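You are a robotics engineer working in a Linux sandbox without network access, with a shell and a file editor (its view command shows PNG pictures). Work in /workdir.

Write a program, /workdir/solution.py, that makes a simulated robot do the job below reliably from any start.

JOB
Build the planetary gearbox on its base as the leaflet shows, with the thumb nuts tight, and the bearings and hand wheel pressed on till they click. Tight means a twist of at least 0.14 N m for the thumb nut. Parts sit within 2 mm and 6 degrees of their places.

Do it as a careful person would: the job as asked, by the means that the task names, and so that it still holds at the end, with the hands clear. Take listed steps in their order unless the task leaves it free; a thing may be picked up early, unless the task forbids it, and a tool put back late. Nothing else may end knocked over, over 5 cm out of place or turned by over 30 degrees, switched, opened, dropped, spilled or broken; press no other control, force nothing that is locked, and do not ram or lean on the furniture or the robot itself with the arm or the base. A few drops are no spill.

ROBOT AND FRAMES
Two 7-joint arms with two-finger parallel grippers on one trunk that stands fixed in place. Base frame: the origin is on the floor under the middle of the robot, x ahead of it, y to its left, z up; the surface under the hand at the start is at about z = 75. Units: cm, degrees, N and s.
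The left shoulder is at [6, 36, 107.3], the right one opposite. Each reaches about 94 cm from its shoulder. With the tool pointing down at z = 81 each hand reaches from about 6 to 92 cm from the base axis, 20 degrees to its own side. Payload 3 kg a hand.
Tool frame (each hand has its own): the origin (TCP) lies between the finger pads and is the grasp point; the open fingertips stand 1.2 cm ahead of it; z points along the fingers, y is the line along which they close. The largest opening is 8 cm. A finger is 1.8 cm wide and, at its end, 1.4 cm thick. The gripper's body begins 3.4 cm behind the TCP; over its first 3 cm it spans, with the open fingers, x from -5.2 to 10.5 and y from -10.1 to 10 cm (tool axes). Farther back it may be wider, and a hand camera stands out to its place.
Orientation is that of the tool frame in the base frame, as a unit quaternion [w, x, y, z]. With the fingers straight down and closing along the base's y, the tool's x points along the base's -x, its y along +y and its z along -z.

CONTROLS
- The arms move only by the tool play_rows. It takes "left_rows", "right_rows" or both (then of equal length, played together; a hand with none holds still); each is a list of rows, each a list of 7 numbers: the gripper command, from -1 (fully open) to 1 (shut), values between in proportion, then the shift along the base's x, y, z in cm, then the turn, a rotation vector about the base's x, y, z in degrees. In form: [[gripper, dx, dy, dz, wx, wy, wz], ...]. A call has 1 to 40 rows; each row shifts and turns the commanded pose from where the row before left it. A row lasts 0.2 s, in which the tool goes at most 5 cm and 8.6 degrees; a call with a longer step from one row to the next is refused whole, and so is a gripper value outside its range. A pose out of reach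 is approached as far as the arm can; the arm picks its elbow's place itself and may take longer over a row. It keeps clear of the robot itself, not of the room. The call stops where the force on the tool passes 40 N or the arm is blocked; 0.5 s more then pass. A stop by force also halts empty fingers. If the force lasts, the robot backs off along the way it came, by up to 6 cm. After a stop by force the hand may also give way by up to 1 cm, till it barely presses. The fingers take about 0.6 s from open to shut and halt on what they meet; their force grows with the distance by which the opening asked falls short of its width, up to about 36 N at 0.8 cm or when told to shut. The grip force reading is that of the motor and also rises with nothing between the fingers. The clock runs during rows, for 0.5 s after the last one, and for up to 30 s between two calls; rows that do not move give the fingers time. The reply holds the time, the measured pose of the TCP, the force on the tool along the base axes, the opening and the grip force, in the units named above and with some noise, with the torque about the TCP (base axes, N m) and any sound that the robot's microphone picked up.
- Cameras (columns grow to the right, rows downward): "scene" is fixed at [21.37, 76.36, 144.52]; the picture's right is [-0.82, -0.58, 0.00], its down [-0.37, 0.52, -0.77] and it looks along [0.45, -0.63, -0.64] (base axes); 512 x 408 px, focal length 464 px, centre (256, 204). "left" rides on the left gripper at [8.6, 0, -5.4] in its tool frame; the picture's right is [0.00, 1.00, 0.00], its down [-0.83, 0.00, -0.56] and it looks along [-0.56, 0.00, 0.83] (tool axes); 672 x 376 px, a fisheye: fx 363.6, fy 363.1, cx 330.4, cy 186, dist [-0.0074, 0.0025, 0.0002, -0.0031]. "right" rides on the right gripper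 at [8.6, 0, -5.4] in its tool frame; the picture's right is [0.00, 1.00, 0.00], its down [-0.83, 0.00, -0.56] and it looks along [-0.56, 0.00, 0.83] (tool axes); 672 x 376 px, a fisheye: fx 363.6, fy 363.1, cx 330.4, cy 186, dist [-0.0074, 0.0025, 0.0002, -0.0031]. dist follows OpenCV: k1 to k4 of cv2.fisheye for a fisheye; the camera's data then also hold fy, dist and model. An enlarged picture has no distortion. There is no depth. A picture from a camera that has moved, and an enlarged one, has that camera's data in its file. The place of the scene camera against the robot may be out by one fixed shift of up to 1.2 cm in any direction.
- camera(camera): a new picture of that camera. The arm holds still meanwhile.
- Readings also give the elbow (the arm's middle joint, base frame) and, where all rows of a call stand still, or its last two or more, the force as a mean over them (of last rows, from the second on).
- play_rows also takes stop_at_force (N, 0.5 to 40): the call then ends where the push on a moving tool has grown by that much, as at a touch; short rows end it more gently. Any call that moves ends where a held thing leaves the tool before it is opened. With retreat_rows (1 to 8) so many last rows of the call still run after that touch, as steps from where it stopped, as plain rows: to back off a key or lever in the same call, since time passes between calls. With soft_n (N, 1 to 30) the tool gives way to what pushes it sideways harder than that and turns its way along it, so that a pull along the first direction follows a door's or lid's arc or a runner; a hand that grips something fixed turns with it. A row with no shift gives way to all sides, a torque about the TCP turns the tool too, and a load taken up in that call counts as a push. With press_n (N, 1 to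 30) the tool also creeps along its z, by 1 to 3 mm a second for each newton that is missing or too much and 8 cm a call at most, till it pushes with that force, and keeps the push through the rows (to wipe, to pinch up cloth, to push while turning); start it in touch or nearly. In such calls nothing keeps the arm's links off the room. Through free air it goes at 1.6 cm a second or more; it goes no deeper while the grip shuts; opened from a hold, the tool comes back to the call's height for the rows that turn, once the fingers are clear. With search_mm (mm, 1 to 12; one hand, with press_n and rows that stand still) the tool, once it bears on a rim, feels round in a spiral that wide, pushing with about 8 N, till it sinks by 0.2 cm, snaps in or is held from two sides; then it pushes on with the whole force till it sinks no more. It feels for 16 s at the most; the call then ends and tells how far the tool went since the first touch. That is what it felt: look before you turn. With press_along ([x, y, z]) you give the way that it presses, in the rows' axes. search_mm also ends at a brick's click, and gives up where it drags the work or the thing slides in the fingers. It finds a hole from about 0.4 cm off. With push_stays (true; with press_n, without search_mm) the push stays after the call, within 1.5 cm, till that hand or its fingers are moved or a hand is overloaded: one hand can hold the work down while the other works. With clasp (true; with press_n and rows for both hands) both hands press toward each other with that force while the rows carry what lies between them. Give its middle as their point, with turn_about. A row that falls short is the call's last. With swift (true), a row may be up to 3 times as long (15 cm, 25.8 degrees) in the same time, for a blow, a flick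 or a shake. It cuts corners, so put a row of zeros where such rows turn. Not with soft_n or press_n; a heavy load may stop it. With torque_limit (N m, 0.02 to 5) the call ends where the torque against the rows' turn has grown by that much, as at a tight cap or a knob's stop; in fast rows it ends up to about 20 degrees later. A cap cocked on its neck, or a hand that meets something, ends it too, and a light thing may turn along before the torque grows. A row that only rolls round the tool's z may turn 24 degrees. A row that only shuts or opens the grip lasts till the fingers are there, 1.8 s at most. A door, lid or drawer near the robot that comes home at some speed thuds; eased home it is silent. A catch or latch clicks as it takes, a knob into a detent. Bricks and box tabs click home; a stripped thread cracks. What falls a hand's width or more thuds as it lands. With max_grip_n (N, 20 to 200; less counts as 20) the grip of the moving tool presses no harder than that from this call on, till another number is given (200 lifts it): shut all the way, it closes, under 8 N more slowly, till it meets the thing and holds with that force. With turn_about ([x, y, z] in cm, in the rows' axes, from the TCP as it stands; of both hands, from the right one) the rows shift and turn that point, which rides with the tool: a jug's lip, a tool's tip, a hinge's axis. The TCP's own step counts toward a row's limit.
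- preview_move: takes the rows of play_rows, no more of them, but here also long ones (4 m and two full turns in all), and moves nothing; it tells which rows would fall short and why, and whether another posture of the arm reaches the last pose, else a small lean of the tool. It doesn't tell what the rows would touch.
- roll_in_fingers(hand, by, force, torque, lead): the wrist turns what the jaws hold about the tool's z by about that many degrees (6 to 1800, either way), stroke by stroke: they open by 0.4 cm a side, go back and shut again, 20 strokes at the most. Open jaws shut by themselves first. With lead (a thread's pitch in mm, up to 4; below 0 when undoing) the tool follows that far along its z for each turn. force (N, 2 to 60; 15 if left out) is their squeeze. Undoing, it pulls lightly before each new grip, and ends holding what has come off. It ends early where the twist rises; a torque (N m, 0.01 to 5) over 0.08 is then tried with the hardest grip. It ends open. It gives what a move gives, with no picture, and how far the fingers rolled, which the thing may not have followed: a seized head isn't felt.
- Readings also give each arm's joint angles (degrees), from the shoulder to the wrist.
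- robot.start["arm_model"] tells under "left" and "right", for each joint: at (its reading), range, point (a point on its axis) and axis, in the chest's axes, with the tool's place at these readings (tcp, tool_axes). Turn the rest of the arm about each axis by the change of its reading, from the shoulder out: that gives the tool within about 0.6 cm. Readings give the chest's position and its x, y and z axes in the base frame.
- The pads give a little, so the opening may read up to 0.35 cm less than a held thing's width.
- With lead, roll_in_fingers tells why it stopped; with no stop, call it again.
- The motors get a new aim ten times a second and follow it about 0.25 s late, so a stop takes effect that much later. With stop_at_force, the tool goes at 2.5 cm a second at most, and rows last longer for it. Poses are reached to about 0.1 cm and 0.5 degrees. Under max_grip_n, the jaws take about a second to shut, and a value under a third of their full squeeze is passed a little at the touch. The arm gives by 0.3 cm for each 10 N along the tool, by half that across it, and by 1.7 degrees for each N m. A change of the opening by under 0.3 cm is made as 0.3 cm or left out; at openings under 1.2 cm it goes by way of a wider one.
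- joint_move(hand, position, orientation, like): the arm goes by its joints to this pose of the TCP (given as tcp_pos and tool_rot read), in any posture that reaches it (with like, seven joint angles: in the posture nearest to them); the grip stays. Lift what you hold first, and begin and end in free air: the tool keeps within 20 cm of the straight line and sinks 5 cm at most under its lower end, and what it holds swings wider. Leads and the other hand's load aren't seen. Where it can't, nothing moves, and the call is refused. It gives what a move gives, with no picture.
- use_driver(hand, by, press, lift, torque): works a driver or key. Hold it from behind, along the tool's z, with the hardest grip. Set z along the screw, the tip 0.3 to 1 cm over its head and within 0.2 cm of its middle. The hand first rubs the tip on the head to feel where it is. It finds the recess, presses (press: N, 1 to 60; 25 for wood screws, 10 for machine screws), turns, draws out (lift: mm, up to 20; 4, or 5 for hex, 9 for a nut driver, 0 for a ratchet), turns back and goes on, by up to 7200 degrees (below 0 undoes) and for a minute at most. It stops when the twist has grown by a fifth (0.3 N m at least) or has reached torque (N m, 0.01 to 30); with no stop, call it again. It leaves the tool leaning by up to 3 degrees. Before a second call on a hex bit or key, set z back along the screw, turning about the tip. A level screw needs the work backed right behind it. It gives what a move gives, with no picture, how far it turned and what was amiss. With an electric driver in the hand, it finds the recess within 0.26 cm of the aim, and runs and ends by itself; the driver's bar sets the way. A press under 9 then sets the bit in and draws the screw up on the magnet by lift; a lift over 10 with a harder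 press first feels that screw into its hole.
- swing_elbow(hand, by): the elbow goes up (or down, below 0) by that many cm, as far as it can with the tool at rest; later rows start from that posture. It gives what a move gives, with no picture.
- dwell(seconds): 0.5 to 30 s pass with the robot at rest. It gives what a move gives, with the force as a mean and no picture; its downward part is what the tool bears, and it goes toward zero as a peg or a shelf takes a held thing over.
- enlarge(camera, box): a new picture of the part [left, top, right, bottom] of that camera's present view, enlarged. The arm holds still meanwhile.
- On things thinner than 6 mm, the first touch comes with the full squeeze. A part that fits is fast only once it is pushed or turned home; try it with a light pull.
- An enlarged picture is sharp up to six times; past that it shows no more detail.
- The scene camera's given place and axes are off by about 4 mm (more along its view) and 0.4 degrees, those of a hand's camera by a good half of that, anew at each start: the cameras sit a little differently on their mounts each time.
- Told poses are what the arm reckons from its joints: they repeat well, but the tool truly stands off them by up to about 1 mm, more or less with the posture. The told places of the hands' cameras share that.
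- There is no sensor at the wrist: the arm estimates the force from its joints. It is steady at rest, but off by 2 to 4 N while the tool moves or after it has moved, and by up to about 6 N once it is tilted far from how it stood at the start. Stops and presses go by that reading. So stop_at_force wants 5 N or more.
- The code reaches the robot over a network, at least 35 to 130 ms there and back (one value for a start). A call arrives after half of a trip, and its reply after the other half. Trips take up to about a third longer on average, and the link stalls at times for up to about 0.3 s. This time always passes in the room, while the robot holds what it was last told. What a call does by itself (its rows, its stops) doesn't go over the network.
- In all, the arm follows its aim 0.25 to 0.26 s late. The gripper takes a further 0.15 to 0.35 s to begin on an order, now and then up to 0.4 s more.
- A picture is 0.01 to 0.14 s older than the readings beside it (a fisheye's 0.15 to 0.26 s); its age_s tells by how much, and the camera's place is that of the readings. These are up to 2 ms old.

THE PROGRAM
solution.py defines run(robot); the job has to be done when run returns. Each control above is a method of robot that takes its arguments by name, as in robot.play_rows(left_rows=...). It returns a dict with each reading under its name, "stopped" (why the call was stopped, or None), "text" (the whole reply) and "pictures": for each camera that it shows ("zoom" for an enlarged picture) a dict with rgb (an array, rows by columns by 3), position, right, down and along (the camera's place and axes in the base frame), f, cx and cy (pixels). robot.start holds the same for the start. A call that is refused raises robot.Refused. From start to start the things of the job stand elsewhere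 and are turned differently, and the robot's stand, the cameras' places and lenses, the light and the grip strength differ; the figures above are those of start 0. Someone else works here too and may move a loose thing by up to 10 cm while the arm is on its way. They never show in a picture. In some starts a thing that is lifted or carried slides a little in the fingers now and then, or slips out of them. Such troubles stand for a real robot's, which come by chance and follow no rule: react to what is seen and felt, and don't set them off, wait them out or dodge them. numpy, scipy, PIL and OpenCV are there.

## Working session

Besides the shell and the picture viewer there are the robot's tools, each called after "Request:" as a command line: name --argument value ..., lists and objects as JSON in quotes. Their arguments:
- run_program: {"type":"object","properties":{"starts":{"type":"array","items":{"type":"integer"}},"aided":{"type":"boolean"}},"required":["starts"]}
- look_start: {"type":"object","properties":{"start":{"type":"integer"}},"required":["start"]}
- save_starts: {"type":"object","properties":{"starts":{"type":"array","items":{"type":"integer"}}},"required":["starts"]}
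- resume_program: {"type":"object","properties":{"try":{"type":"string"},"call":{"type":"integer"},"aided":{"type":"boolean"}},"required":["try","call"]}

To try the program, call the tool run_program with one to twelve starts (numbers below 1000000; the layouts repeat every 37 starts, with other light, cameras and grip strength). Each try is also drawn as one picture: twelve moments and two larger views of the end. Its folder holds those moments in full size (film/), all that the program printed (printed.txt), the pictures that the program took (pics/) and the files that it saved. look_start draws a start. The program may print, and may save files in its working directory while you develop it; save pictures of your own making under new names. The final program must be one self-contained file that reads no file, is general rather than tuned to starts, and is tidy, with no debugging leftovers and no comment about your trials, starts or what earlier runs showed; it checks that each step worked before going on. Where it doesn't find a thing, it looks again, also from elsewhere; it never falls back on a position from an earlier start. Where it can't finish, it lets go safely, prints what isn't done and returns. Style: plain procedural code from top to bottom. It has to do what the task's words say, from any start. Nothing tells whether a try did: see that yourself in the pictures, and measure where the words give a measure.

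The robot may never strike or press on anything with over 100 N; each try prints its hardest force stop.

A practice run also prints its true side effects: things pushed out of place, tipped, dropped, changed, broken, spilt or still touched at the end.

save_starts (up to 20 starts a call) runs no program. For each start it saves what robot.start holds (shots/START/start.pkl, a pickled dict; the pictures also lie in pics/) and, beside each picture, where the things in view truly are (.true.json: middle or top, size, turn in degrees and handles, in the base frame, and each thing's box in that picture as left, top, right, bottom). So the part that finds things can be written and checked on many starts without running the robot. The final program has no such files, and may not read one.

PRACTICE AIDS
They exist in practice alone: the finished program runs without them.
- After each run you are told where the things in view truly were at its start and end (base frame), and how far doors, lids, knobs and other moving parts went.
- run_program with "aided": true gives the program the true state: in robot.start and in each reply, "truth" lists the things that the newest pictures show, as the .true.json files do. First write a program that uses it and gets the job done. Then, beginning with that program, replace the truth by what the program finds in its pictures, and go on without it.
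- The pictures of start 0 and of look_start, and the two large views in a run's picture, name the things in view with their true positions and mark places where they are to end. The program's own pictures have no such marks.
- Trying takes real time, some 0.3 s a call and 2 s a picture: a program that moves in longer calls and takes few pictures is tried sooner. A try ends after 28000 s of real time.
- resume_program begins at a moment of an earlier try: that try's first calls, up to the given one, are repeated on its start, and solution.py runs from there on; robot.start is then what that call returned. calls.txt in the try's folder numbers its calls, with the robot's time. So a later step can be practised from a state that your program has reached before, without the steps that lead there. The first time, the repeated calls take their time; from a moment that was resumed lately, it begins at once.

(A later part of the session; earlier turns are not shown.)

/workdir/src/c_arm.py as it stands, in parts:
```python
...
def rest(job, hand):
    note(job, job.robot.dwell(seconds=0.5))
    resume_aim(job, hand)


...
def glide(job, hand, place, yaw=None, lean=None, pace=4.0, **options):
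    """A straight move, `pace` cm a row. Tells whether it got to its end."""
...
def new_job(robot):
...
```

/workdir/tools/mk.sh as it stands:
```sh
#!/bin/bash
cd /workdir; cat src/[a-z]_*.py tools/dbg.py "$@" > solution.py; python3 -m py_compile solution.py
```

```bash
cd /workdir; cat runs/012_start0/printed.txt | cut -c1-170
```

```text
output carrier {'turn': 55, 'offset': 0.45, 'height': 1.1, 'lean': 4, 'cost': 0.11, 'put_yaw': 1.24, 'take_yaw': 48.0, 'rooms': [3.38, 0.33]}
measured output carrier [74.425 32.192 75.411] yaw -6.64 tilt [-0. -0.] s 0.90
down: p [74.01 31.82 77.65] err [-0.06  0.03 -0.06] rot [ 0.12 -0.34 -0.16] F [0.1, 0.5, 1.1] M [0.01, 0.09, 0.15] w 5.37 g 0.1 t 132.5 None
shut: p [74.02 31.83 77.67] err [-0.05  0.04 -0.04] rot [ 0.12 -0.34 -0.16] F [0.1, 0.4, 1.1] M [0.01, 0.08, 0.15] w 4.39 g 36.1 t 134.3 None
held output carrier [74.412 32.236 78.405] yaw -6.67 tilt [-0.02 -0.37] s 0.90 [-0.005 -0.016 -0.023] -0.03
base base [76.928 13.494 74.993] yaw 61.12 tilt [-0.  0.] s 0.85 [0.008 0.008 0.025]
base base [76.903 13.501 75.   ] yaw 61.07 tilt [-0.  0.] s 0.65 [-0.024  0.007  0.007]
approach [0.032 0.007 1.073]
approach [ 0.022 -0.004  1.043]
in: p [76.37 13.49 78.77] err [-0.   -0.01  0.07] rot [ 0.2   0.22 -0.25] F [-0.2, 2.3, -1.3] M [-0.21, -0.05, -0.05] w 4.39 g 36.0 t 161.2 None
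end [-0.011 -0.004  0.07 ] True
base base [76.933 13.502 74.97 ] yaw 61.10 tilt [-0.  0.] s 0.79 [ 0.03   0.001 -0.03 ]
    output carrier r 0.086 a 69.2 h 1.521 yaw 4.7 tilt 0.7 s 0.85 was output carrier r 0.012 a 138.7 h 1.530 yaw 4.8 tilt 0.7 s 0.90
placed output carrier r 0.064 a 73.9 h 1.497 yaw 4.6 tilt 0.2 s 0.88
=== checkpoint carrier call 115
planet {'turn': 10, 'offset': 0.3, 'height': 0.55, 'lean': 4, 'cost': 0.23, 'put_yaw': -58.0, 'take_yaw': 3.0, 'rooms': [0.69, 0.39]}
measured planet [64.366 30.353 75.397] yaw -22.68 tilt [-0. -0.] s 0.99
down: p [64.01 30.4  77.17] err [ 0.02 -0.04  0.03] rot [ 0.13  0.29 -0.08] F [-0.7, -0.9, 2.1] M [0.02, 0.0, 0.12] w 2.79 g 0.4 t 181.8 None
shut: p [64.  30.4 77.2] err [ 0.01 -0.04  0.06] rot [ 0.31 -0.19  0.05] F [1.0, -0.1, 0.7] M [-0.03, 0.08, 0.15] w 1.73 g 36.0 t 183.2 None
held planet [64.3   30.388 78.349] yaw -22.54 tilt [0.12 0.05] s 0.82 [0.059 0.037 0.003] 0.14
base base [76.92  13.496 74.982] yaw 61.09 tilt [-0.  0.] s 0.86 [-0.013 -0.007  0.012]
    output carrier r 0.053 a 44.1 h 1.489 yaw 4.7 tilt 0.2 s 0.86 was output carrier r 0.064 a 73.9 h 1.497 yaw 4.6 tilt 0.2 s 0.88
base base [76.939 13.495 74.991] yaw 61.10 tilt [-0.01  0.  ] s 0.83 [ 0.019 -0.001  0.009]
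    output carrier r 0.055 a 46.3 h 1.478 yaw 4.7 tilt 0.2 s 0.83 was output carrier r 0.053 a 44.1 h 1.489 yaw 4.7 tilt 0.2 s 0.86
approach [ 0.036 -0.036  1.327]
approach [0.063 0.025 1.257]
approach [ 0.004 -0.019  1.238]
in: p [77.67 12.49 80.16] err [-0.02  0.01 -0.  ] rot [ 0.08 -0.12 -0.09] F [0.4, 0.2, 1.4] M [-0.19, 0.15, -0.12] w 1.73 g 35.9 t 210.8 None
end [-0.016  0.011 -0.002] True
base base [76.958 13.493 75.006] yaw 61.11 tilt [-0.01 -0.  ] s 0.83 [ 0.019 -0.002  0.015]
    output carrier r 0.070 a 65.4 h 1.477 yaw 5.4 tilt 0.2 s 0.85 was output carrier r 0.055 a 46.3 h 1.478 yaw 4.7 tilt 0.2 s 0.83
    planet r 1.547 a -113.6 h 3.357 yaw -9.7 tilt 0.4 s 0.92 was planet r 1.550 a -114.8 h 3.358 yaw -9.6 tilt 0.4 s 0.82
placed planet r 1.548 a -113.5 h 3.362 yaw -9.6 tilt 0.1 s 0.92
=== checkpoint planet0 call 151
planet {'turn': 10, 'offset': 0.15, 'height': 0.3, 'lean': 4, 'cost': 0.07, 'put_yaw': 60.38, 'take_yaw': 3.0, 'rooms': [0.59, 0.17]}
measured planet [64.858 34.835 75.399] yaw 0.25 tilt [-0. -0.] s 0.98
down: p [64.64 34.85 76.88] err [ 0.01  0.06 -0.02] rot [ 0.12 -0.25  0.09] F [1.0, 0.2, 1.1] M [-0.07, 0.23, 0.01] w 2.72 g 0.2 t 231.2 None
shut: p [64.64 34.86 76.88] err [ 0.01  0.07 -0.02] rot [ 0.12 -0.25  0.09] F [1.0, 0.1, 1.2] M [-0.05, 0.24, 0.0] w 1.77 g 36.2 t 232.8 None
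held planet [64.808 34.907 78.354] yaw 0.28 tilt [0.08 0.03] s 0.93 [0.029 0.005 0.003] 0.03
base base [76.896 13.473 75.017] yaw 61.14 tilt [-0.01 -0.  ] s 0.82 [-0.062 -0.019  0.011]
    output carrier r 0.044 a 140.7 h 1.470 yaw 7.0 tilt 0.2 s 0.84 was output carrier r 0.070 a 65.4 h 1.477 yaw 5.4 tilt 0.2 s 0.85
    planet r 1.592 a -115.2 h 3.358 yaw -9.5 tilt 0.1 s 0.87 was planet r 1.548 a -113.5 h 3.362 yaw -9.6 tilt 0.1 s 0.92
base base [76.873 13.469 74.999] yaw 61.10 tilt [-0.01 -0.  ] s 0.81 [-0.023 -0.005 -0.018]
    output carrier r 0.049 a 147.4 h 1.465 yaw 7.3 tilt 0.2 s 0.79 was output carrier r 0.044 a 140.7 h 1.470 yaw 7.0 tilt 0.2 s 0.84
    planet r 1.588 a -115.4 h 3.352 yaw -9.6 tilt 0.1 s 0.78 was planet r 1.592 a -115.2 h 3.358 yaw -9.5 tilt 0.1 s 0.87
approach [-0.022  0.008  1.244]
in: p [77.32 14.85 79.79] err [-0.01  0.05 -0.06] rot [ 0.06 -0.   -0.05] F [2.0, 0.6, 1.8] M [0.0, 0.3, 0.1] w 1.77 g 36.2 t 255.3 None
end [-0.012  0.048 -0.056] True
base base [76.891 13.496 75.007] yaw 61.15 tilt [-0. -0.] s 0.79 [0.018 0.027 0.008]
    output carrier r 0.057 a 170.6 h 1.461 yaw 10.0 tilt 0.2 s 0.82 was output carrier r 0.049 a 147.4 h 1.465 yaw 7.3 tilt 0.2 s 0.79
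    planet r 1.614 a -112.5 h 3.351 yaw -6.9 tilt 0.1 s 0.88 was planet r 1.588 a -115.4 h 3.352 yaw -9.6 tilt 0.1 s 0.78
    planet r 1.587 a 8.9 h 3.302 yaw -14.8 tilt 0.3 s 0.83 was planet r 1.624 a 9.4 h 3.304 yaw -14.6 tilt 0.3 s 0.93
placed planet r 1.588 a 8.9 h 3.302 yaw -14.8 tilt 0.2 s 0.83
=== checkpoint planet1 call 181
planet {'turn': 10, 'offset': -0.15, 'height': 0.3, 'lean': -4, 'cost': 0.07, 'put_yaw': 11.23, 'take_yaw': 3.0, 'rooms': [0.45, 0.11]}
measured planet [65.371 39.268 75.396] yaw -16.69 tilt [-0.  0.] s 0.99
down: p [65.63 39.2  76.9 ] err [ 0.03 -0.04  0.01] rot [ 0.24  0.23 -0.09] F [0.5, -1.8, 0.6] M [0.06, 0.22, 0.1] w 2.75 g 0.0 t 275.7 None
shut: p [65.64 39.2  76.89] err [ 0.04 -0.04 -0.  ] rot [0.25 0.12 0.37] F [1.3, -2.5, 0.3] M [0.04, 0.26, 0.05] w 1.77 g 36.5 t 277.4 None
held planet [65.319 39.261 78.387] yaw -16.53 tilt [ 0.03 -0.08] s 0.88 [ 0.012  0.018 -0.019] 0.15
base base [76.917 13.503 74.996] yaw 61.11 tilt [-0. -0.] s 0.80 [ 0.026  0.007 -0.011]
    output carrier r 0.058 a 162.9 h 1.463 yaw 9.3 tilt 0.2 s 0.76 was output carrier r 0.057 a 170.6 h 1.461 yaw 10.0 tilt 0.2 s 0.82
    planet r 1.608 a -111.9 h 3.348 yaw -7.1 tilt 0.1 s 0.85 was planet r 1.614 a -112.5 h 3.351 yaw -6.9 tilt 0.1 s 0.88
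    planet r 1.593 a 9.0 h 3.303 yaw -14.5 tilt 0.2 s 0.87 was planet r 1.588 a 8.9 h 3.302 yaw -14.8 tilt 0.2 s 0.83
base base [76.886 13.483 75.004] yaw 61.07 tilt [-0. -0.] s 0.71 [-0.032 -0.02   0.009]
    output carrier r 0.068 a 145.0 h 1.464 yaw 9.0 tilt 0.2 s 0.86 was output carrier r 0.058 a 162.9 h 1.463 yaw 9.3 tilt 0.2 s 0.76
    planet r 1.608 a -111.9 h 3.348 yaw -7.1 tilt 0.1 s 0.00 was planet r 1.608 a -111.9 h 3.348 yaw -7.1 tilt 0.1 s 0.85
    planet r 1.593 a 9.0 h 3.303 yaw -14.5 tilt 0.2 s 0.00 was planet r 1.593 a 9.0 h 3.303 yaw -14.5 tilt 0.2 s 0.87
approach [ 0.025 -0.009  1.271]
in: p [75.54 13.19 79.87] err [ 0.03 -0.03  0.03] rot [0.12 0.05 0.09] F [0.0, 0.8, 0.6] M [-0.15, 0.08, -0.02] w 1.77 g 36.3 t 301.6 None
end [ 0.032 -0.029  0.032] True
base base [76.898 13.512 75.016] yaw 61.14 tilt [-0. -0.] s 0.82 [0.013 0.029 0.011]
    output carrier r 0.067 a 147.3 h 1.467 yaw 8.0 tilt 0.2 s 0.77 was output carrier r 0.068 a 145.0 h 1.464 yaw 9.0 tilt 0.2 s 0.86
    planet r 1.593 a -112.2 h 3.344 yaw -6.4 tilt 0.1 s 0.79 was planet r 1.608 a -111.9 h 3.348 yaw -7.1 tilt 0.1 s 0.85
    planet r 1.597 a 10.5 h 3.303 yaw -14.6 tilt 0.2 s 0.81 was planet r 1.593 a 9.0 h 3.303 yaw -14.5 tilt 0.2 s 0.87
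    planet r 1.703 a 131.3 h 3.387 yaw -18.2 tilt 0.1 s 0.84 was planet r 1.659 a 130.8 h 3.392 yaw -17.9 tilt 0.1 s 0.88
placed planet r 1.691 a 131.3 h 3.361 yaw -18.1 tilt 0.4 s 0.82
=== checkpoint planet2 call 212
ring gear {'turn': 60, 'offset': 0.6, 'height': 0.3, 'lean': 4, 'cost': 0.15, 'put_yaw': 1.14, 'take_yaw': 53.4, 'rooms': [0.84, 0.37]}
measured ring gear [74.864 42.708 75.407] yaw -6.70 tilt [-0. -0.] s 0.93
down: p [74.41 42.12 76.93] err [-0.05 -0.04  0.03] rot [-0.07  0.25 -0.16] F [-0.2, 0.2, 1.4] M [-0.21, -0.03, 0.08] w 6.83 g 0.0 t 323.9 None
shut: p [74.45 42.17 76.96] err [-0.01  0.01  0.06] rot [-0.08  0.23  0.25] F [-1.1, 0.4, 0.9] M [-0.15, -0.02, 0.05] w 5.85 g 35.7 t 325.8 None
held ring gear [74.84  42.714 78.321] yaw -6.84 tilt [-0.36 -0.27] s 0.81 [-0.007 -0.012  0.017] -0.14
base base [76.878 13.486 74.999] yaw 61.19 tilt [-0. -0.] s 0.81 [-0.02  -0.026 -0.016]
    output carrier r 0.065 a 146.9 h 1.467 yaw 9.2 tilt 0.2 s 0.83 was output carrier r 0.067 a 147.3 h 1.467 yaw 8.0 tilt 0.2 s 0.77
    planet r 1.596 a -112.0 h 3.341 yaw -6.3 tilt 0.1 s 0.78 was planet r 1.593 a -112.2 h 3.344 yaw -6.4 tilt 0.1 s 0.79
    planet r 1.615 a 10.5 h 3.304 yaw -15.2 tilt 0.2 s 0.86 was planet r 1.597 a 10.5 h 3.303 yaw -14.6 tilt 0.2 s 0.81
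    planet r 1.686 a 131.2 h 3.358 yaw -17.9 tilt 0.4 s 0.81 was planet r 1.691 a 131.3 h 3.361 yaw -18.1 tilt 0.4 s 0.82
base base [76.903 13.484 74.983] yaw 61.10 tilt [-0. -0.] s 0.76 [ 0.025 -0.002 -0.017]
    output carrier r 0.074 a 124.2 h 1.470 yaw 7.5 tilt 0.2 s 0.88 was output carrier r 0.065 a 146.9 h 1.467 yaw 9.2 tilt 0.2 s 0.83
    planet r 1.585 a -111.8 h 3.341 yaw -6.3 tilt 0.1 s 0.78 was planet r 1.596 a -112.0 h 3.341 yaw -6.3 tilt 0.1 s 0.78
    planet r 1.611 a 10.4 h 3.303 yaw -15.1 tilt 0.2 s 0.79 was planet r 1.615 a 10.5 h 3.304 yaw -15.2 tilt 0.2 s 0.86
    planet r 1.687 a 130.2 h 3.354 yaw -18.0 tilt 0.4 s 0.92 was planet r 1.686 a 131.2 h 3.358 yaw -17.9 tilt 0.4 s 0.81
approach [ 1.00e-03 -2.90e-02  5.77e+00]
in: p [76.24 13.49 80.8 ] err [0. 0. 0.] rot [0. 0. 0.] F [-1.1, 1.5, -0.1] M [-0.08, -0.03, -0.02] w 5.85 g 36.0 t 354.9 None
end [0.034 0.006 0.932] False
wiggled: p [76.17 13.45 80.39] err [-0.04 -0.03 -0.01] rot [ 0.05 -0.01  0.24] F [-0.4, 1.2, 0.5] M [-0.02, 0.21, 0.08] w 5.85 g 36.0 t 361.5 None
in: p [76.18 13.47 79.91] err [-0.03 -0.01  0.04] rot [0.05 0.1  0.35] F [0.9, -0.6, 2.5] M [0.04, 0.32, 0.06] w 5.85 g 36.4 t 363.5 None
end [-0.033 -0.009  0.039] True
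base base [76.853 13.504 74.984] yaw 61.05 tilt [-0. -0.] s 0.78 [-0.05   0.02   0.001]
    output carrier r 0.077 a 158.8 h 1.470 yaw 6.6 tilt 0.2 s 0.69 was output carrier r 0.074 a 124.2 h 1.470 yaw 7.5 tilt 0.2 s 0.88
    planet r 1.597 a -113.1 h 3.341 yaw -14.2 tilt 0.1 s 0.80 was planet r 1.585 a -111.8 h 3.341 yaw -6.3 tilt 0.1 s 0.78
    planet r 1.620 a 9.2 h 3.305 yaw -18.8 tilt 0.2 s 0.72 was planet r 1.611 a 10.4 h 3.303 yaw -15.1 tilt 0.2 s 0.79
    planet r 1.653 a 129.7 h 3.356 yaw -17.6 tilt 0.4 s 0.81 was planet r 1.687 a 130.2 h 3.354 yaw -18.0 tilt 0.4 s 0.92
placed ring gear r 0.029 a -158.4 h 3.390 yaw 0.4 tilt 0.5 s 0.84
=== checkpoint ring call 247
sun phases [np.float64(-6.2), np.float64(2.9), np.float64(2.6)]
sun gear {'turn': 0, 'offset': -0.15, 'height': 1.45, 'lean': 0, 'cost': 0.01, 'put_yaw': -54.65, 'take_yaw': -7.0, 'rooms': [0.28, 0.2]}
measured sun gear [65.926 43.741 75.404] yaw -16.66 tilt [ 0. -0.] s 0.79
down: p [66.07 43.69 78.03] err [ 0.   -0.01 -0.02] rot [0.   0.   0.11] F [0.8, 0.6, 1.8] M [-0.05, 0.11, 0.1] w 1.77 g 0.0 t 386.0 None
shut: p [66.07 43.7  78.03] err [ 0.    0.   -0.02] rot [0.   0.   0.11] F [0.8, 0.7, 1.8] M [-0.06, 0.12, 0.11] w 0.78 g 36.0 t 387.6 None
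held sun gear [65.728 43.785 78.418] yaw -21.45 tilt [ 0.16 -0.06] s 0.44 [0.218 0.02  0.006] -4.79
sun phases [np.float64(-6.2), np.float64(2.9), np.float64(2.6)]
base base [76.906 13.516 74.976] yaw 61.04 tilt [-0. -0.] s 0.84 [ 0.053  0.012 -0.008]
    output carrier r 0.071 a 80.8 h 1.467 yaw 6.1 tilt 0.2 s 0.89 was output carrier r 0.077 a 158.8 h 1.470 yaw 6.6 tilt 0.2 s 0.69
    planet r 1.582 a -112.6 h 3.340 yaw -14.5 tilt 0.1 s 0.91 was planet r 1.597 a -113.1 h 3.341 yaw -14.2 tilt 0.1 s 0.80
    planet r 1.594 a 9.1 h 3.304 yaw -19.6 tilt 0.2 s 0.90 was planet r 1.620 a 9.2 h 3.305 yaw -18.8 tilt 0.2 s 0.72
    planet r 1.631 a 128.2 h 3.356 yaw -17.5 tilt 0.4 s 0.83 was planet r 1.653 a 129.7 h 3.356 yaw -17.6 tilt 0.4 s 0.81
sun phases [np.float64(-4.4), np.float64(4.2), np.float64(0.2)]
sun phases [np.float64(-4.4), np.float64(4.2), np.float64(0.2)]
base base [76.918 13.531 74.991] yaw 61.12 tilt [-0. -0.] s 0.80 [0.012 0.015 0.015]
    output carrier r 0.076 a 74.8 h 1.467 yaw 10.9 tilt 0.2 s 0.84 was output carrier r 0.071 a 80.8 h 1.467 yaw 6.1 tilt 0.2 s 0.89
    planet r 1.570 a -111.8 h 3.339 yaw -15.0 tilt 0.1 s 0.54 was planet r 1.582 a -112.6 h 3.340 yaw -14.5 tilt 0.1 s 0.91
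    planet r 1.605 a 9.7 h 3.305 yaw -19.1 tilt 0.2 s 0.94 was planet r 1.594 a 9.1 h 3.304 yaw -19.6 tilt 0.2 s 0.90
    planet r 1.616 a 127.1 h 3.355 yaw -17.7 tilt 0.4 s 0.73 was planet r 1.631 a 128.2 h 3.356 yaw -17.5 tilt 0.4 s 0.83
sun phases [np.float64(-2.5), np.float64(4.7), np.float64(-1.8)]
approach [0.047 0.016 1.378]
approach [-0.026 -0.056  1.408]
approach [0.044 0.008 1.366]
sun phases [np.float64(-2.5), np.float64(4.7), np.float64(-1.8)]
in: p [77.1  13.26 82.07] err [0. 0. 0.] rot [0. 0. 0.] F [1.0, -1.9, 3.6] M [0.11, 0.07, 0.05] w 0.78 g 36.1 t 421.7 None
end [-0.028  0.025  1.086] False
wiggled: p [77.25 13.2  82.04] err [ 0.11 -0.03  0.37] rot [-0.1   0.05  0.09] F [-0.7, 0.7, 8.3] M [-0.04, 0.11, -0.05] w 0.78 g 36.3 t 428.3 None
in: p [77.27 13.23 81.99] err [ 0.13 -0.    1.01] rot [-0.25 -0.26  0.09] F [-1.7, 2.0, 20.3] M [-0.07, 0.17, -0.07] w 0.78 g 36.4 t 430.7 None
end [ 0.143 -0.017  1.004] True
wiggled: p [77.25 13.17 81.99] err [ 0.11 -0.06  0.4 ] rot [-0.05 -0.1   0.24] F [1.9, 0.2, 9.8] M [-0.04, 0.19, 0.15] w 0.78 g 36.3 t 437.8 None
in: p [77.21 13.23 81.98] err [0. 0. 0.] rot [0. 0. 0.] F [0.7, 1.3, 5.0] M [-0.24, -0.01, 0.07] w 0.78 g 35.2 t 441.7 None
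end [ 0.057 -0.01   0.997] False
wiggled: p [77.16 13.22 81.5 ] err [ 0.02 -0.01 -0.08] rot [ 0.26  0.01 -0.01] F [-0.7, -1.5, 0.1] M [0.08, -0.08, -0.02] w 0.78 g 35.7 t 448.3 None
in: p [77.12 13.2  80.97] err [-0.02 -0.03 -0.01] rot [ 0.26  0.01 -0.01] F [0.9, -0.8, 0.7] M [0.15, 0.13, 0.01] w 0.78 g 35.9 t 450.5 None
end [-0.019 -0.023 -0.012] True
base base [76.913 13.513 74.984] yaw 61.02 tilt [-0.  0.] s 0.82 [-0.005 -0.018 -0.007]
    planet r 1.621 a -110.4 h 3.341 yaw 19.4 tilt 0.1 s 0.96 was planet r 1.570 a -111.8 h 3.339 yaw -15.0 tilt 0.1 s 0.54
    planet r 1.604 a 8.6 h 3.306 yaw -16.4 tilt 0.2 s 0.84 was planet r 1.605 a 9.7 h 3.305 yaw -19.1 tilt 0.2 s 0.94
    planet r 1.621 a 129.7 h 3.358 yaw 19.0 tilt 0.4 s 0.79 was planet r 1.616 a 127.1 h 3.355 yaw -17.7 tilt 0.4 s 0.73
    sun gear r 0.087 a -81.6 h 3.351 yaw -121.0 tilt 0.3 s 0.71 was sun gear r 0.030 a 169.6 h 3.348 yaw -116.2 tilt 0.3 s 0.44
placed sun gear r 0.084 a -81.4 h 3.363 yaw -121.0 tilt 0.2 s 0.71
=== checkpoint sun call 295
```

```bash
cd /workdir; cat > tools/e8.py <<'E'
def run(robot):
    job=new_job(robot)
    print([a.shoulder for a in job.arms.values()])
    for h,y in (('left',34),('right',-20)):
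        glide(job,h,[60,y,106],0,0)
    rest(job,'left')
    for h in ('left','right'):
        for x in (10,286):
            robot.enlarge(camera=h,box=[x,0,x+376,376])
E
tools/mk.sh tools/e8.py
```

```text
(no output)
```

Request:
run_program --starts '[1,2,3,4,5,6,7,8,9,10,11,12]'

```text
start 1: the program ran to its end; ended at 6 s after 7 calls; force stops 0; side effects: none; picture: runs/013_start1/film.png
truly, at the start (base frame, cm): gearbox base middle [73.6, 3.7, 79.4], turned -94.0 degrees; output carrier middle [75.5, 21.1, 76.9], turned -87.0 degrees; upper carrier middle [75.8, -11.0, 76.4], turned -90.0 degrees; planet gear middle [65.4, 26.6, 76.0], turned -87.0 degrees; planet gear middle [65.6, 22.1, 76.0], turned -70.0 degrees; planet gear middle [65.9, 17.6, 76.0], turned -53.0 degrees; ring gear middle [74.8, 31.6, 76.0], turned -87.0 degrees; planet gear middle [66.0, -8.0, 76.0], turned -90.0 degrees; planet gear middle [69.4, -13.1, 76.0], turned 166.0 degrees; planet gear middle [66.0, -17.0, 76.0], turned -56.0 degrees; ring gear middle [75.7, -21.5, 76.0], turned -90.0 degrees; sun gear middle [65.2, 31.1, 76.5], turned -87.0 degrees; input gear middle [83.3, -26.1, 77.1], turned -136.0 degrees; spacer ring middle [74.3, 42.1, 76.0], turned -87.0 degrees; gearbox cover middle [75.7, -32.0, 75.9], turned -90.0 degrees; large bearing middle [65.0, 35.6, 75.8], turned -87.0 degrees
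truly, at the end (base frame, cm): gearbox base middle [73.6, 3.7, 79.4], turned -94.0 degrees; output carrier middle [75.5, 21.1, 76.9], turned -87.0 degrees; upper carrier middle [75.8, -11.0, 76.4], turned -90.0 degrees; planet gear middle [65.4, 26.6, 76.0], turned -87.0 degrees; planet gear middle [65.6, 22.1, 76.0], turned -70.0 degrees; planet gear middle [65.9, 17.6, 76.0], turned -53.0 degrees; ring gear middle [74.8, 31.6, 76.0], turned -87.0 degrees; planet gear middle [66.0, -8.0, 76.0], turned -90.0 degrees; planet gear middle [69.4, -13.1, 76.0], turned 166.0 degrees; planet gear middle [66.0, -17.0, 76.0], turned -56.0 degrees; ring gear middle [75.7, -21.5, 76.0], turned -90.0 degrees; sun gear middle [65.2, 31.1, 76.5], turned -87.0 degrees; input gear middle [83.3, -26.1, 77.1], turned -136.0 degrees; spacer ring middle [74.3, 42.1, 76.0], turned -87.0 degrees; gearbox cover middle [75.7, -32.0, 75.9], turned -90.0 degrees; large bearing middle [65.0, 35.6, 75.8], turned -87.0 degrees
[array([  5.99,  35.97, 107.31]), array([  5.99, -36.03, 107.31])]

start 2: the program ran to its end; ended at 6 s after 7 calls; force stops 0; side effects: none; picture: runs/013_start2/film.png
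truly, at the start (base frame, cm): gearbox base middle [77.8, 3.4, 79.4], turned 96.0 degrees; output carrier middle [74.5, 19.5, 76.9], turned -87.0 degrees; upper carrier middle [77.7, -12.1, 76.4], turned 47.0 degrees; planet gear middle [64.5, 25.0, 76.0], turned -87.0 degrees; planet gear middle [64.7, 20.6, 76.0], turned -70.0 degrees; planet gear middle [64.9, 16.1, 76.0], turned -53.0 degrees; ring gear middle [73.9, 30.0, 76.0], turned -87.0 degrees; planet gear middle [66.0, -8.0, 76.0], turned -90.0 degrees; planet gear middle [68.6, -12.7, 76.0], turned -100.0 degrees; planet gear middle [66.0, -17.0, 76.0], turned -56.0 degrees; ring gear middle [75.7, -21.5, 76.0], turned -90.0 degrees; sun gear middle [64.3, 29.5, 76.5], turned -87.0 degrees; input gear middle [66.0, -21.5, 77.5], turned -90.0 degrees; spacer ring middle [73.4, 40.5, 76.0], turned -87.0 degrees; gearbox cover middle [75.7, -32.0, 75.9], turned -90.0 degrees; large bearing middle [64.0, 34.1, 75.8], turned -87.0 degrees
truly, at the end (base frame, cm): gearbox base middle [77.8, 3.4, 79.4], turned 96.0 degrees; output carrier middle [74.5, 19.5, 76.9], turned -87.0 degrees; upper carrier middle [77.7, -12.1, 76.4], turned 47.0 degrees; planet gear middle [64.5, 25.0, 76.0], turned -87.0 degrees; planet gear middle [64.7, 20.6, 76.0], turned -70.0 degrees; planet gear middle [64.9, 16.1, 76.0], turned -53.0 degrees; ring gear middle [73.9, 30.0, 76.0], turned -87.0 degrees; planet gear middle [66.0, -8.0, 76.0], turned -90.0 degrees; planet gear middle [68.6, -12.7, 76.0], turned -100.0 degrees; planet gear middle [66.0, -17.0, 76.0], turned -56.0 degrees; ring gear middle [75.7, -21.5, 76.0], turned -90.0 degrees; sun gear middle [64.3, 29.5, 76.5], turned -87.0 degrees; input gear middle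 [66.0, -21.5, 77.5], turned -90.0 degrees; spacer ring middle [73.4, 40.5, 76.0], turned -87.0 degrees; gearbox cover middle [75.7, -32.0, 75.9], turned -90.0 degrees; large bearing middle [64.0, 34.1, 75.8], turned -87.0 degrees
[array([  5.99,  36.  , 107.29]), array([  5.99, -36.  , 107.29])]

start 3: the program ran to its end; ended at 6 s after 7 calls; force stops 0; side effects: none; picture: runs/013_start3/film.png
truly, at the start (base frame, cm): gearbox base middle [72.3, 11.5, 79.4], turned 171.0 degrees; output carrier middle [69.9, 26.3, 76.9], turned -93.0 degrees; upper carrier middle [69.6, -5.2, 76.4], turned 148.0 degrees; planet gear middle [60.4, 32.8, 76.0], turned -93.0 degrees; planet gear middle [60.2, 28.3, 76.0], turned -76.0 degrees; planet gear middle [59.9, 23.8, 76.0], turned -59.0 degrees; ring gear middle [70.3, 36.8, 76.0], turned -93.0 degrees; planet gear middle [61.0, -3.0, 76.0], turned -90.0 degrees; planet gear middle [61.0, -7.5, 76.0], turned -73.0 degrees; planet gear middle [62.9, -15.7, 76.0], turned -96.0 degrees; ring gear middle [70.7, -16.5, 76.0], turned -90.0 degrees; sun gear middle [60.7, 37.3, 76.5], turned -93.0 degrees; input gear middle [61.5, -19.2, 77.5], turned 83.0 degrees; spacer ring middle [70.9, 47.2, 76.0], turned -93.0 degrees; gearbox cover middle [72.7, -27.6, 75.9], turned -89.0 degrees; large bearing middle [61.0, 41.8, 75.8], turned -93.0 degrees
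truly, at the end (base frame, cm): gearbox base middle [72.3, 11.5, 79.4], turned 171.0 degrees; output carrier middle [69.9, 26.3, 76.9], turned -93.0 degrees; upper carrier middle [69.6, -5.2, 76.4], turned 148.0 degrees; planet gear middle [60.4, 32.8, 76.0], turned -93.0 degrees; planet gear middle [60.2, 28.3, 76.0], turned -76.0 degrees; planet gear middle [59.9, 23.8, 76.0], turned -59.0 degrees; ring gear middle [70.3, 36.8, 76.0], turned -93.0 degrees; planet gear middle [61.0, -3.0, 76.0], turned -90.0 degrees; planet gear middle [61.0, -7.5, 76.0], turned -73.0 degrees; planet gear middle [62.9, -15.7, 76.0], turned -96.0 degrees; ring gear middle [70.7, -16.5, 76.0], turned -90.0 degrees; sun gear middle [60.7, 37.3, 76.5], turned -93.0 degrees; input gear middle [61.5, -19.2, 77.5], turned 83.0 degrees; spacer ring middle [70.9, 47.2, 76.0], turned -93.0 degrees; gearbox cover middle [72.7, -27.6, 75.9], turned -89.0 degrees; large bearing middle [61.0, 41.8, 75.8], turned -93.0 degrees
[array([  6.01,  36.  , 107.29]), array([  6.01, -36.  , 107.29])]

start 4: the program ran to its end; ended at 7 s after 7 calls; force stops 0; side effects: none; picture: runs/013_start4/film.png
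truly, at the start (base frame, cm): gearbox base middle [78.5, -2.0, 79.4], turned -92.0 degrees; output carrier middle [80.1, 14.0, 76.9], turned -96.0 degrees; upper carrier middle [81.8, -15.5, 76.4], turned -173.0 degrees; planet gear middle [71.0, 21.0, 76.0], turned -96.0 degrees; planet gear middle [70.5, 16.5, 76.0], turned -79.0 degrees; planet gear middle [70.1, 12.1, 76.0], turned -62.0 degrees; ring gear middle [81.1, 24.5, 76.0], turned -96.0 degrees; planet gear middle [71.0, -13.0, 76.0], turned -90.0 degrees; planet gear middle [88.3, -34.8, 75.6], turned -20.0 degrees; planet gear middle [76.8, -17.3, 76.0], turned -7.0 degrees; ring gear middle [78.0, -25.0, 76.0], turned 77.0 degrees; sun gear middle [71.5, 25.5, 76.5], turned -96.0 degrees; input gear middle [74.7, -46.7, 77.1], turned 14.0 degrees; spacer ring middle [82.2, 34.9, 76.0], turned -96.0 degrees; gearbox cover middle [80.7, -37.0, 75.9], turned -90.0 degrees; large bearing middle [72.0, 30.0, 75.8], turned -96.0 degrees
truly, at the end (base frame, cm): gearbox base middle [78.5, -2.0, 79.4], turned -92.0 degrees; output carrier middle [80.1, 14.0, 76.9], turned -96.0 degrees; upper carrier middle [81.8, -15.5, 76.4], turned -173.0 degrees; planet gear middle [71.0, 21.0, 76.0], turned -96.0 degrees; planet gear middle [70.5, 16.5, 76.0], turned -79.0 degrees; planet gear middle [70.1, 12.1, 76.0], turned -62.0 degrees; ring gear middle [81.1, 24.5, 76.0], turned -96.0 degrees; planet gear middle [71.0, -13.0, 76.0], turned -90.0 degrees; planet gear middle [88.3, -34.8, 75.6], turned -20.0 degrees; planet gear middle [76.8, -17.3, 76.0], turned -7.0 degrees; ring gear middle [78.0, -25.0, 76.0], turned 77.0 degrees; sun gear middle [71.5, 25.5, 76.5], turned -96.0 degrees; input gear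 middle [74.7, -46.7, 77.1], turned 14.0 degrees; spacer ring middle [82.2, 34.9, 76.0], turned -96.0 degrees; gearbox cover middle [80.7, -37.0, 75.9], turned -90.0 degrees; large bearing middle [72.0, 30.0, 75.8], turned -96.0 degrees
[array([  6.01,  36.01, 107.29]), array([  6.01, -35.99, 107.29])]

start 5: the program ran to its end; ended at 6 s after 7 calls; force stops 0; side effects: none; picture: runs/013_start5/film.png
truly, at the start (base frame, cm): gearbox base middle [75.6, 4.5, 79.4], turned 84.0 degrees; output carrier middle [77.4, 19.9, 76.9], turned -89.0 degrees; upper carrier middle [75.8, -11.0, 76.4], turned -90.0 degrees; planet gear middle [67.5, 25.7, 76.0], turned -89.0 degrees; planet gear middle [67.6, 21.2, 76.0], turned -72.0 degrees; planet gear middle [67.7, 16.7, 76.0], turned -55.0 degrees; ring gear middle [77.2, 30.4, 76.0], turned -89.0 degrees; planet gear middle [66.0, -8.0, 76.0], turned -90.0 degrees; planet gear middle [67.2, -16.3, 76.0], turned 100.0 degrees; planet gear middle [77.5, -39.3, 75.6], turned -175.0 degrees; ring gear middle [76.9, -19.6, 76.0], turned 176.0 degrees; sun gear middle [67.5, 30.2, 76.5], turned -89.0 degrees; input gear middle [66.0, -21.5, 77.5], turned -90.0 degrees; spacer ring middle [77.1, 40.9, 76.0], turned -89.0 degrees; gearbox cover middle [75.7, -32.0, 75.9], turned -90.0 degrees; large bearing middle [67.5, 34.8, 75.8], turned -89.0 degrees
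truly, at the end (base frame, cm): gearbox base middle [75.6, 4.5, 79.4], turned 84.0 degrees; output carrier middle [77.4, 19.9, 76.9], turned -89.0 degrees; upper carrier middle [75.8, -11.0, 76.4], turned -90.0 degrees; planet gear middle [67.5, 25.7, 76.0], turned -89.0 degrees; planet gear middle [67.6, 21.2, 76.0], turned -72.0 degrees; planet gear middle [67.7, 16.7, 76.0], turned -55.0 degrees; ring gear middle [77.2, 30.4, 76.0], turned -89.0 degrees; planet gear middle [66.0, -8.0, 76.0], turned -90.0 degrees; planet gear middle [67.2, -16.3, 76.0], turned 100.0 degrees; planet gear middle [77.5, -39.3, 75.6], turned -175.0 degrees; ring gear middle [76.9, -19.6, 76.0], turned 176.0 degrees; sun gear middle [67.5, 30.2, 76.5], turned -89.0 degrees; input gear middle [66.0, -21.5, 77.5], turned -90.0 degrees; spacer ring middle [77.1, 40.9, 76.0], turned -89.0 degrees; gearbox cover middle [75.7, -32.0, 75.9], turned -90.0 degrees; large bearing middle [67.5, 34.8, 75.8], turned -89.0 degrees
[array([  6.  ,  35.98, 107.3 ]), array([  6.  , -36.02, 107.3 ])]

start 6: the program ran to its end; ended at 7 s after 7 calls; force stops 0; side effects: none; picture: runs/013_start6/film.png
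truly, at the start (base frame, cm): gearbox base middle [80.5, 5.0, 79.4], turned 1.0 degrees; output carrier middle [86.2, 19.5, 76.9], turned -91.0 degrees; upper carrier middle [85.8, -11.0, 76.4], turned -90.0 degrees; planet gear middle [76.5, 25.6, 76.0], turned -91.0 degrees; planet gear middle [76.4, 21.1, 76.0], turned -74.0 degrees; planet gear middle [76.4, 16.6, 76.0], turned -57.0 degrees; ring gear middle [86.2, 30.0, 76.0], turned -91.0 degrees; planet gear middle [76.0, -8.0, 76.0], turned -90.0 degrees; planet gear middle [79.6, -24.3, 76.0], turned -26.0 degrees; planet gear middle [78.7, -19.6, 76.0], turned 7.0 degrees; ring gear middle [85.7, -21.5, 76.0], turned -90.0 degrees; sun gear middle [76.6, 30.1, 76.5], turned -91.0 degrees; input gear middle [81.7, -40.1, 77.1], turned -32.0 degrees; spacer ring middle [86.4, 40.5, 76.0], turned -91.0 degrees; gearbox cover middle [85.7, -32.0, 75.9], turned -90.0 degrees; large bearing middle [76.7, 34.6, 75.8], turned -91.0 degrees
truly, at the end (base frame, cm): gearbox base middle [80.5, 5.0, 79.4], turned 1.0 degrees; output carrier middle [86.2, 19.5, 76.9], turned -91.0 degrees; upper carrier middle [85.8, -11.0, 76.4], turned -90.0 degrees; planet gear middle [76.5, 25.6, 76.0], turned -91.0 degrees; planet gear middle [76.4, 21.1, 76.0], turned -74.0 degrees; planet gear middle [76.4, 16.6, 76.0], turned -57.0 degrees; ring gear middle [86.2, 30.0, 76.0], turned -91.0 degrees; planet gear middle [76.0, -8.0, 76.0], turned -90.0 degrees; planet gear middle [79.6, -24.3, 76.0], turned -26.0 degrees; planet gear middle [78.7, -19.6, 76.0], turned 7.0 degrees; ring gear middle [85.7, -21.5, 76.0], turned -90.0 degrees; sun gear middle [76.6, 30.1, 76.5], turned -91.0 degrees; input gear middle [81.7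, -40.1, 77.1], turned -32.0 degrees; spacer ring middle [86.4, 40.5, 76.0], turned -91.0 degrees; gearbox cover middle [85.7, -32.0, 75.9], turned -90.0 degrees; large bearing middle [76.7, 34.6, 75.8], turned -91.0 degrees
[array([  5.99,  36.  , 107.29]), array([  5.99, -36.  , 107.29])]

start 7: the program ran to its end; ended at 6 s after 7 calls; force stops 0; side effects: none; picture: runs/013_start7/film.png
truly, at the start (base frame, cm): gearbox base middle [75.5, 15.3, 79.4], turned -102.0 degrees; output carrier middle [72.9, 33.8, 76.9], turned -90.0 degrees; upper carrier middle [70.8, -1.0, 76.4], turned -90.0 degrees; planet gear middle [63.1, 39.7, 76.0], turned -90.0 degrees; planet gear middle [63.1, 35.2, 76.0], turned -73.0 degrees; planet gear middle [63.2, 30.7, 76.0], turned -56.0 degrees; ring gear middle [72.7, 44.3, 76.0], turned -90.0 degrees; planet gear middle [61.0, 2.0, 76.0], turned -90.0 degrees; planet gear middle [61.0, -2.5, 76.0], turned -73.0 degrees; planet gear middle [61.0, -7.0, 76.0], turned -56.0 degrees; ring gear middle [70.7, -11.5, 76.0], turned -90.0 degrees; sun gear middle [63.1, 44.2, 76.5], turned -90.0 degrees; input gear middle [65.5, -2.7, 77.5], turned -57.0 degrees; spacer ring middle [72.6, 54.8, 76.0], turned -90.0 degrees; gearbox cover middle [70.7, -22.0, 75.9], turned -90.0 degrees; large bearing middle [63.0, 48.8, 75.8], turned -90.0 degrees
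truly, at the end (base frame, cm): gearbox base middle [75.5, 15.3, 79.4], turned -102.0 degrees; output carrier middle [72.9, 33.8, 76.9], turned -90.0 degrees; upper carrier middle [70.8, -1.0, 76.4], turned -90.0 degrees; planet gear middle [63.1, 39.7, 76.0], turned -90.0 degrees; planet gear middle [63.1, 35.2, 76.0], turned -73.0 degrees; planet gear middle [63.2, 30.7, 76.0], turned -56.0 degrees; ring gear middle [72.7, 44.3, 76.0], turned -90.0 degrees; planet gear middle [61.0, 2.0, 76.0], turned -90.0 degrees; planet gear middle [61.0, -2.5, 76.0], turned -73.0 degrees; planet gear middle [61.0, -7.0, 76.0], turned -56.0 degrees; ring gear middle [70.7, -11.5, 76.0], turned -90.0 degrees; sun gear middle [63.1, 44.2, 76.5], turned -90.0 degrees; input gear middle [65.5, -2.7, 77.5], turned -57.0 degrees; spacer ring middle [72.6, 54.8, 76.0], turned -90.0 degrees; gearbox cover middle [70.7, -22.0, 75.9], turned -90.0 degrees; large bearing middle [63.0, 48.8, 75.8], turned -90.0 degrees
[array([  6.  ,  36.01, 107.3 ]), array([  6.  , -35.99, 107.3 ])]

start 8: the program ran to its end; ended at 6 s after 7 calls; force stops 0; side effects: none; picture: runs/013_start8/film.png
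truly, at the start (base frame, cm): gearbox base middle [79.5, 5.9, 79.4], turned -87.0 degrees; output carrier middle [76.4, 24.0, 76.9], turned -90.0 degrees; upper carrier middle [71.4, -10.5, 76.4], turned -84.0 degrees; planet gear middle [66.6, 30.0, 76.0], turned -90.0 degrees; planet gear middle [66.6, 25.5, 76.0], turned -73.0 degrees; planet gear middle [66.6, 21.0, 76.0], turned -56.0 degrees; ring gear middle [76.3, 34.5, 76.0], turned -90.0 degrees; planet gear middle [66.0, -8.0, 76.0], turned -90.0 degrees; planet gear middle [83.3, -33.1, 75.6], turned -40.0 degrees; planet gear middle [66.0, -17.0, 76.0], turned -56.0 degrees; ring gear middle [77.3, -19.6, 76.0], turned 9.0 degrees; sun gear middle [66.7, 34.5, 76.5], turned -90.0 degrees; input gear middle [66.0, -21.5, 77.5], turned -90.0 degrees; spacer ring middle [76.4, 45.0, 76.0], turned -90.0 degrees; gearbox cover middle [75.7, -32.0, 75.9], turned -90.0 degrees; large bearing middle [66.7, 39.0, 75.8], turned -90.0 degrees
truly, at the end (base frame, cm): gearbox base middle [79.5, 5.9, 79.4], turned -87.0 degrees; output carrier middle [76.4, 24.0, 76.9], turned -90.0 degrees; upper carrier middle [71.4, -10.5, 76.4], turned -84.0 degrees; planet gear middle [66.6, 30.0, 76.0], turned -90.0 degrees; planet gear middle [66.6, 25.5, 76.0], turned -73.0 degrees; planet gear middle [66.6, 21.0, 76.0], turned -56.0 degrees; ring gear middle [76.3, 34.5, 76.0], turned -90.0 degrees; planet gear middle [66.0, -8.0, 76.0], turned -90.0 degrees; planet gear middle [83.3, -33.1, 75.6], turned -40.0 degrees; planet gear middle [66.0, -17.0, 76.0], turned -56.0 degrees; ring gear middle [77.3, -19.6, 76.0], turned 9.0 degrees; sun gear middle [66.7, 34.5, 76.5], turned -90.0 degrees; input gear middle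 [66.0, -21.5, 77.5], turned -90.0 degrees; spacer ring middle [76.4, 45.0, 76.0], turned -90.0 degrees; gearbox cover middle [75.7, -32.0, 75.9], turned -90.0 degrees; large bearing middle [66.7, 39.0, 75.8], turned -90.0 degrees
[array([  6.02,  36.  , 107.3 ]), array([  6.02, -36.  , 107.3 ])]

start 9: the program ran to its end; ended at 7 s after 7 calls; force stops 0; side effects: none; picture: runs/013_start9/film.png
truly, at the start (base frame, cm): gearbox base middle [74.3, 0.0, 79.4], turned 83.0 degrees; output carrier middle [70.2, 15.9, 76.9], turned -96.0 degrees; upper carrier middle [70.8, -16.0, 76.4], turned -90.0 degrees; planet gear middle [61.1, 22.9, 76.0], turned -96.0 degrees; planet gear middle [60.7, 18.4, 76.0], turned -79.0 degrees; planet gear middle [60.2, 13.9, 76.0], turned -62.0 degrees; ring gear middle [71.2, 26.3, 76.0], turned -96.0 degrees; planet gear middle [61.0, -13.0, 76.0], turned -90.0 degrees; planet gear middle [63.9, -20.5, 76.0], turned -39.0 degrees; planet gear middle [71.1, -45.9, 75.6], turned 79.0 degrees; ring gear middle [70.7, -26.5, 76.0], turned -90.0 degrees; sun gear middle [61.6, 27.3, 76.5], turned -96.0 degrees; input gear middle [63.0, -26.5, 77.5], turned -120.0 degrees; spacer ring middle [72.3, 36.8, 76.0], turned -96.0 degrees; gearbox cover middle [70.7, -37.0, 75.9], turned -90.0 degrees; large bearing middle [62.1, 31.8, 75.8], turned -96.0 degrees
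truly, at the end (base frame, cm): gearbox base middle [74.3, 0.0, 79.4], turned 83.0 degrees; output carrier middle [70.2, 15.9, 76.9], turned -96.0 degrees; upper carrier middle [70.8, -16.0, 76.4], turned -90.0 degrees; planet gear middle [61.1, 22.9, 76.0], turned -96.0 degrees; planet gear middle [60.7, 18.4, 76.0], turned -79.0 degrees; planet gear middle [60.2, 13.9, 76.0], turned -62.0 degrees; ring gear middle [71.2, 26.3, 76.0], turned -96.0 degrees; planet gear middle [61.0, -13.0, 76.0], turned -90.0 degrees; planet gear middle [63.9, -20.5, 76.0], turned -39.0 degrees; planet gear middle [71.1, -45.9, 75.6], turned 79.0 degrees; ring gear middle [70.7, -26.5, 76.0], turned -90.0 degrees; sun gear middle [61.6, 27.3, 76.5], turned -96.0 degrees; input gear middle [63.0, -26.5, 77.5], turned -120.0 degrees; spacer ring middle [72.3, 36.8, 76.0], turned -96.0 degrees; gearbox cover middle [70.7, -37.0, 75.9], turned -90.0 degrees; large bearing middle [62.1, 31.8, 75.8], turned -96.0 degrees
[array([  6.  ,  35.99, 107.31]), array([  6.  , -36.01, 107.31])]

start 10: the program ran to its end; ended at 5 s after 7 calls; force stops 0; side effects: none; picture: runs/013_start10/film.png
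truly, at the start (base frame, cm): gearbox base middle [80.0, 11.4, 79.4], turned 11.0 degrees; output carrier middle [86.1, 26.1, 76.9], turned -94.0 degrees; upper carrier middle [87.5, -5.8, 76.4], turned -114.0 degrees; planet gear middle [76.7, 32.8, 76.0], turned -94.0 degrees; planet gear middle [76.4, 28.3, 76.0], turned -77.0 degrees; planet gear middle [76.1, 23.8, 76.0], turned -60.0 degrees; ring gear middle [86.7, 36.6, 76.0], turned -94.0 degrees; planet gear middle [76.0, -3.0, 76.0], turned -90.0 degrees; planet gear middle [76.0, -7.5, 76.0], turned -73.0 degrees; planet gear middle [76.0, -12.0, 76.0], turned -56.0 degrees; ring gear middle [85.7, -16.5, 76.0], turned -90.0 degrees; sun gear middle [77.0, 37.2, 76.5], turned -94.0 degrees; input gear middle [79.4, -16.6, 77.5], turned -125.0 degrees; spacer ring middle [87.4, 47.1, 76.0], turned -94.0 degrees; gearbox cover middle [86.1, -28.4, 75.9], turned -1.0 degrees; large bearing middle [77.3, 41.7, 75.8], turned -94.0 degrees
truly, at the end (base frame, cm): gearbox base middle [80.0, 11.4, 79.4], turned 11.0 degrees; output carrier middle [86.1, 26.1, 76.9], turned -94.0 degrees; upper carrier middle [87.5, -5.8, 76.4], turned -114.0 degrees; planet gear middle [76.7, 32.8, 76.0], turned -94.0 degrees; planet gear middle [76.4, 28.3, 76.0], turned -77.0 degrees; planet gear middle [76.1, 23.8, 76.0], turned -60.0 degrees; ring gear middle [86.7, 36.6, 76.0], turned -94.0 degrees; planet gear middle [76.0, -3.0, 76.0], turned -90.0 degrees; planet gear middle [76.0, -7.5, 76.0], turned -73.0 degrees; planet gear middle [76.0, -12.0, 76.0], turned -56.0 degrees; ring gear middle [85.7, -16.5, 76.0], turned -90.0 degrees; sun gear middle [77.0, 37.2, 76.5], turned -94.0 degrees; input gear middle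 [79.4, -16.6, 77.5], turned -125.0 degrees; spacer ring middle [87.4, 47.1, 76.0], turned -94.0 degrees; gearbox cover middle [86.1, -28.4, 75.9], turned -1.0 degrees; large bearing middle [77.3, 41.7, 75.8], turned -94.0 degrees
[array([  6.01,  36.  , 107.3 ]), array([  6.01, -36.  , 107.3 ])]

start 11: the program ran to its end; ended at 5 s after 7 calls; force stops 0; side effects: none; picture: runs/013_start11/film.png
truly, at the start (base frame, cm): gearbox base middle [75.8, 13.9, 79.4], turned 11.0 degrees; output carrier middle [69.7, 33.2, 76.9], turned -94.0 degrees; upper carrier middle [71.0, -2.1, 76.4], turned -90.0 degrees; planet gear middle [60.3, 39.8, 76.0], turned -94.0 degrees; planet gear middle [60.0, 35.3, 76.0], turned -77.0 degrees; planet gear middle [59.7, 30.8, 76.0], turned -60.0 degrees; ring gear middle [70.2, 43.7, 76.0], turned -94.0 degrees; planet gear middle [61.2, 0.8, 76.0], turned -90.0 degrees; planet gear middle [61.2, -3.7, 76.0], turned -73.0 degrees; planet gear middle [62.9, -8.9, 76.0], turned 86.0 degrees; ring gear middle [71.2, -11.5, 76.0], turned 20.0 degrees; sun gear middle [60.6, 44.3, 76.5], turned -94.0 degrees; input gear middle [61.2, -12.7, 77.5], turned -90.0 degrees; spacer ring middle [70.9, 54.2, 76.0], turned -94.0 degrees; gearbox cover middle [72.4, -23.2, 75.9], turned -150.0 degrees; large bearing middle [60.9, 48.8, 75.8], turned -94.0 degrees
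truly, at the end (base frame, cm): gearbox base middle [75.8, 13.9, 79.4], turned 11.0 degrees; output carrier middle [69.7, 33.2, 76.9], turned -94.0 degrees; upper carrier middle [71.0, -2.1, 76.4], turned -90.0 degrees; planet gear middle [60.3, 39.8, 76.0], turned -94.0 degrees; planet gear middle [60.0, 35.3, 76.0], turned -77.0 degrees; planet gear middle [59.7, 30.8, 76.0], turned -60.0 degrees; ring gear middle [70.2, 43.7, 76.0], turned -94.0 degrees; planet gear middle [61.2, 0.8, 76.0], turned -90.0 degrees; planet gear middle [61.2, -3.7, 76.0], turned -73.0 degrees; planet gear middle [62.9, -8.9, 76.0], turned 86.0 degrees; ring gear middle [71.2, -11.5, 76.0], turned 20.0 degrees; sun gear middle [60.6, 44.3, 76.5], turned -94.0 degrees; input gear middle [61.2, -12.7, 77.5], turned -90.0 degrees; spacer ring middle [70.9, 54.2, 76.0], turned -94.0 degrees; gearbox cover middle [72.4, -23.2, 75.9], turned -150.0 degrees; large bearing middle [60.9, 48.8, 75.8], turned -94.0 degrees
[array([  5.99,  36.  , 107.3 ]), array([  5.99, -36.  , 107.3 ])]

start 12: the program ran to its end; ended at 5 s after 7 calls; force stops 0; side effects: none; picture: runs/013_start12/film.png
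truly, at the start (base frame, cm): gearbox base middle [73.6, 10.3, 79.4], turned 111.0 degrees; output carrier middle [74.0, 25.9, 76.9], turned -93.0 degrees; upper carrier middle [75.2, -7.9, 76.4], turned 69.0 degrees; planet gear middle [64.5, 32.4, 76.0], turned -93.0 degrees; planet gear middle [64.3, 27.9, 76.0], turned -76.0 degrees; planet gear middle [64.1, 23.4, 76.0], turned -59.0 degrees; ring gear middle [74.4, 36.4, 76.0], turned -93.0 degrees; planet gear middle [66.0, -3.0, 76.0], turned -90.0 degrees; planet gear middle [66.1, -6.2, 76.0], turned -99.0 degrees; planet gear middle [82.8, -19.5, 75.6], turned 152.0 degrees; ring gear middle [75.7, -16.5, 76.0], turned -90.0 degrees; sun gear middle [64.7, 36.9, 76.5], turned -93.0 degrees; input gear middle [66.0, -16.5, 77.5], turned -90.0 degrees; spacer ring middle [74.9, 46.9, 76.0], turned -93.0 degrees; gearbox cover middle [76.8, -26.3, 75.9], turned 93.0 degrees; large bearing middle [64.9, 41.4, 75.8], turned -93.0 degrees
truly, at the end (base frame, cm): gearbox base middle [73.6, 10.3, 79.4], turned 111.0 degrees; output carrier middle [74.0, 25.9, 76.9], turned -93.0 degrees; upper carrier middle [75.2, -7.9, 76.4], turned 69.0 degrees; planet gear middle [64.5, 32.4, 76.0], turned -93.0 degrees; planet gear middle [64.3, 27.9, 76.0], turned -76.0 degrees; planet gear middle [64.1, 23.4, 76.0], turned -59.0 degrees; ring gear middle [74.4, 36.4, 76.0], turned -93.0 degrees; planet gear middle [66.0, -3.0, 76.0], turned -90.0 degrees; planet gear middle [66.1, -6.2, 76.0], turned -99.0 degrees; planet gear middle [82.8, -19.5, 75.6], turned 152.0 degrees; ring gear middle [75.7, -16.5, 76.0], turned -90.0 degrees; sun gear middle [64.7, 36.9, 76.5], turned -93.0 degrees; input gear middle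 [66.0, -16.5, 77.5], turned -90.0 degrees; spacer ring middle [74.9, 46.9, 76.0], turned -93.0 degrees; gearbox cover middle [76.8, -26.3, 75.9], turned 93.0 degrees; large bearing middle [64.9, 41.4, 75.8], turned -93.0 degrees
[array([  5.99,  36.  , 107.3 ]), array([  5.99, -36.  , 107.3 ])]
```

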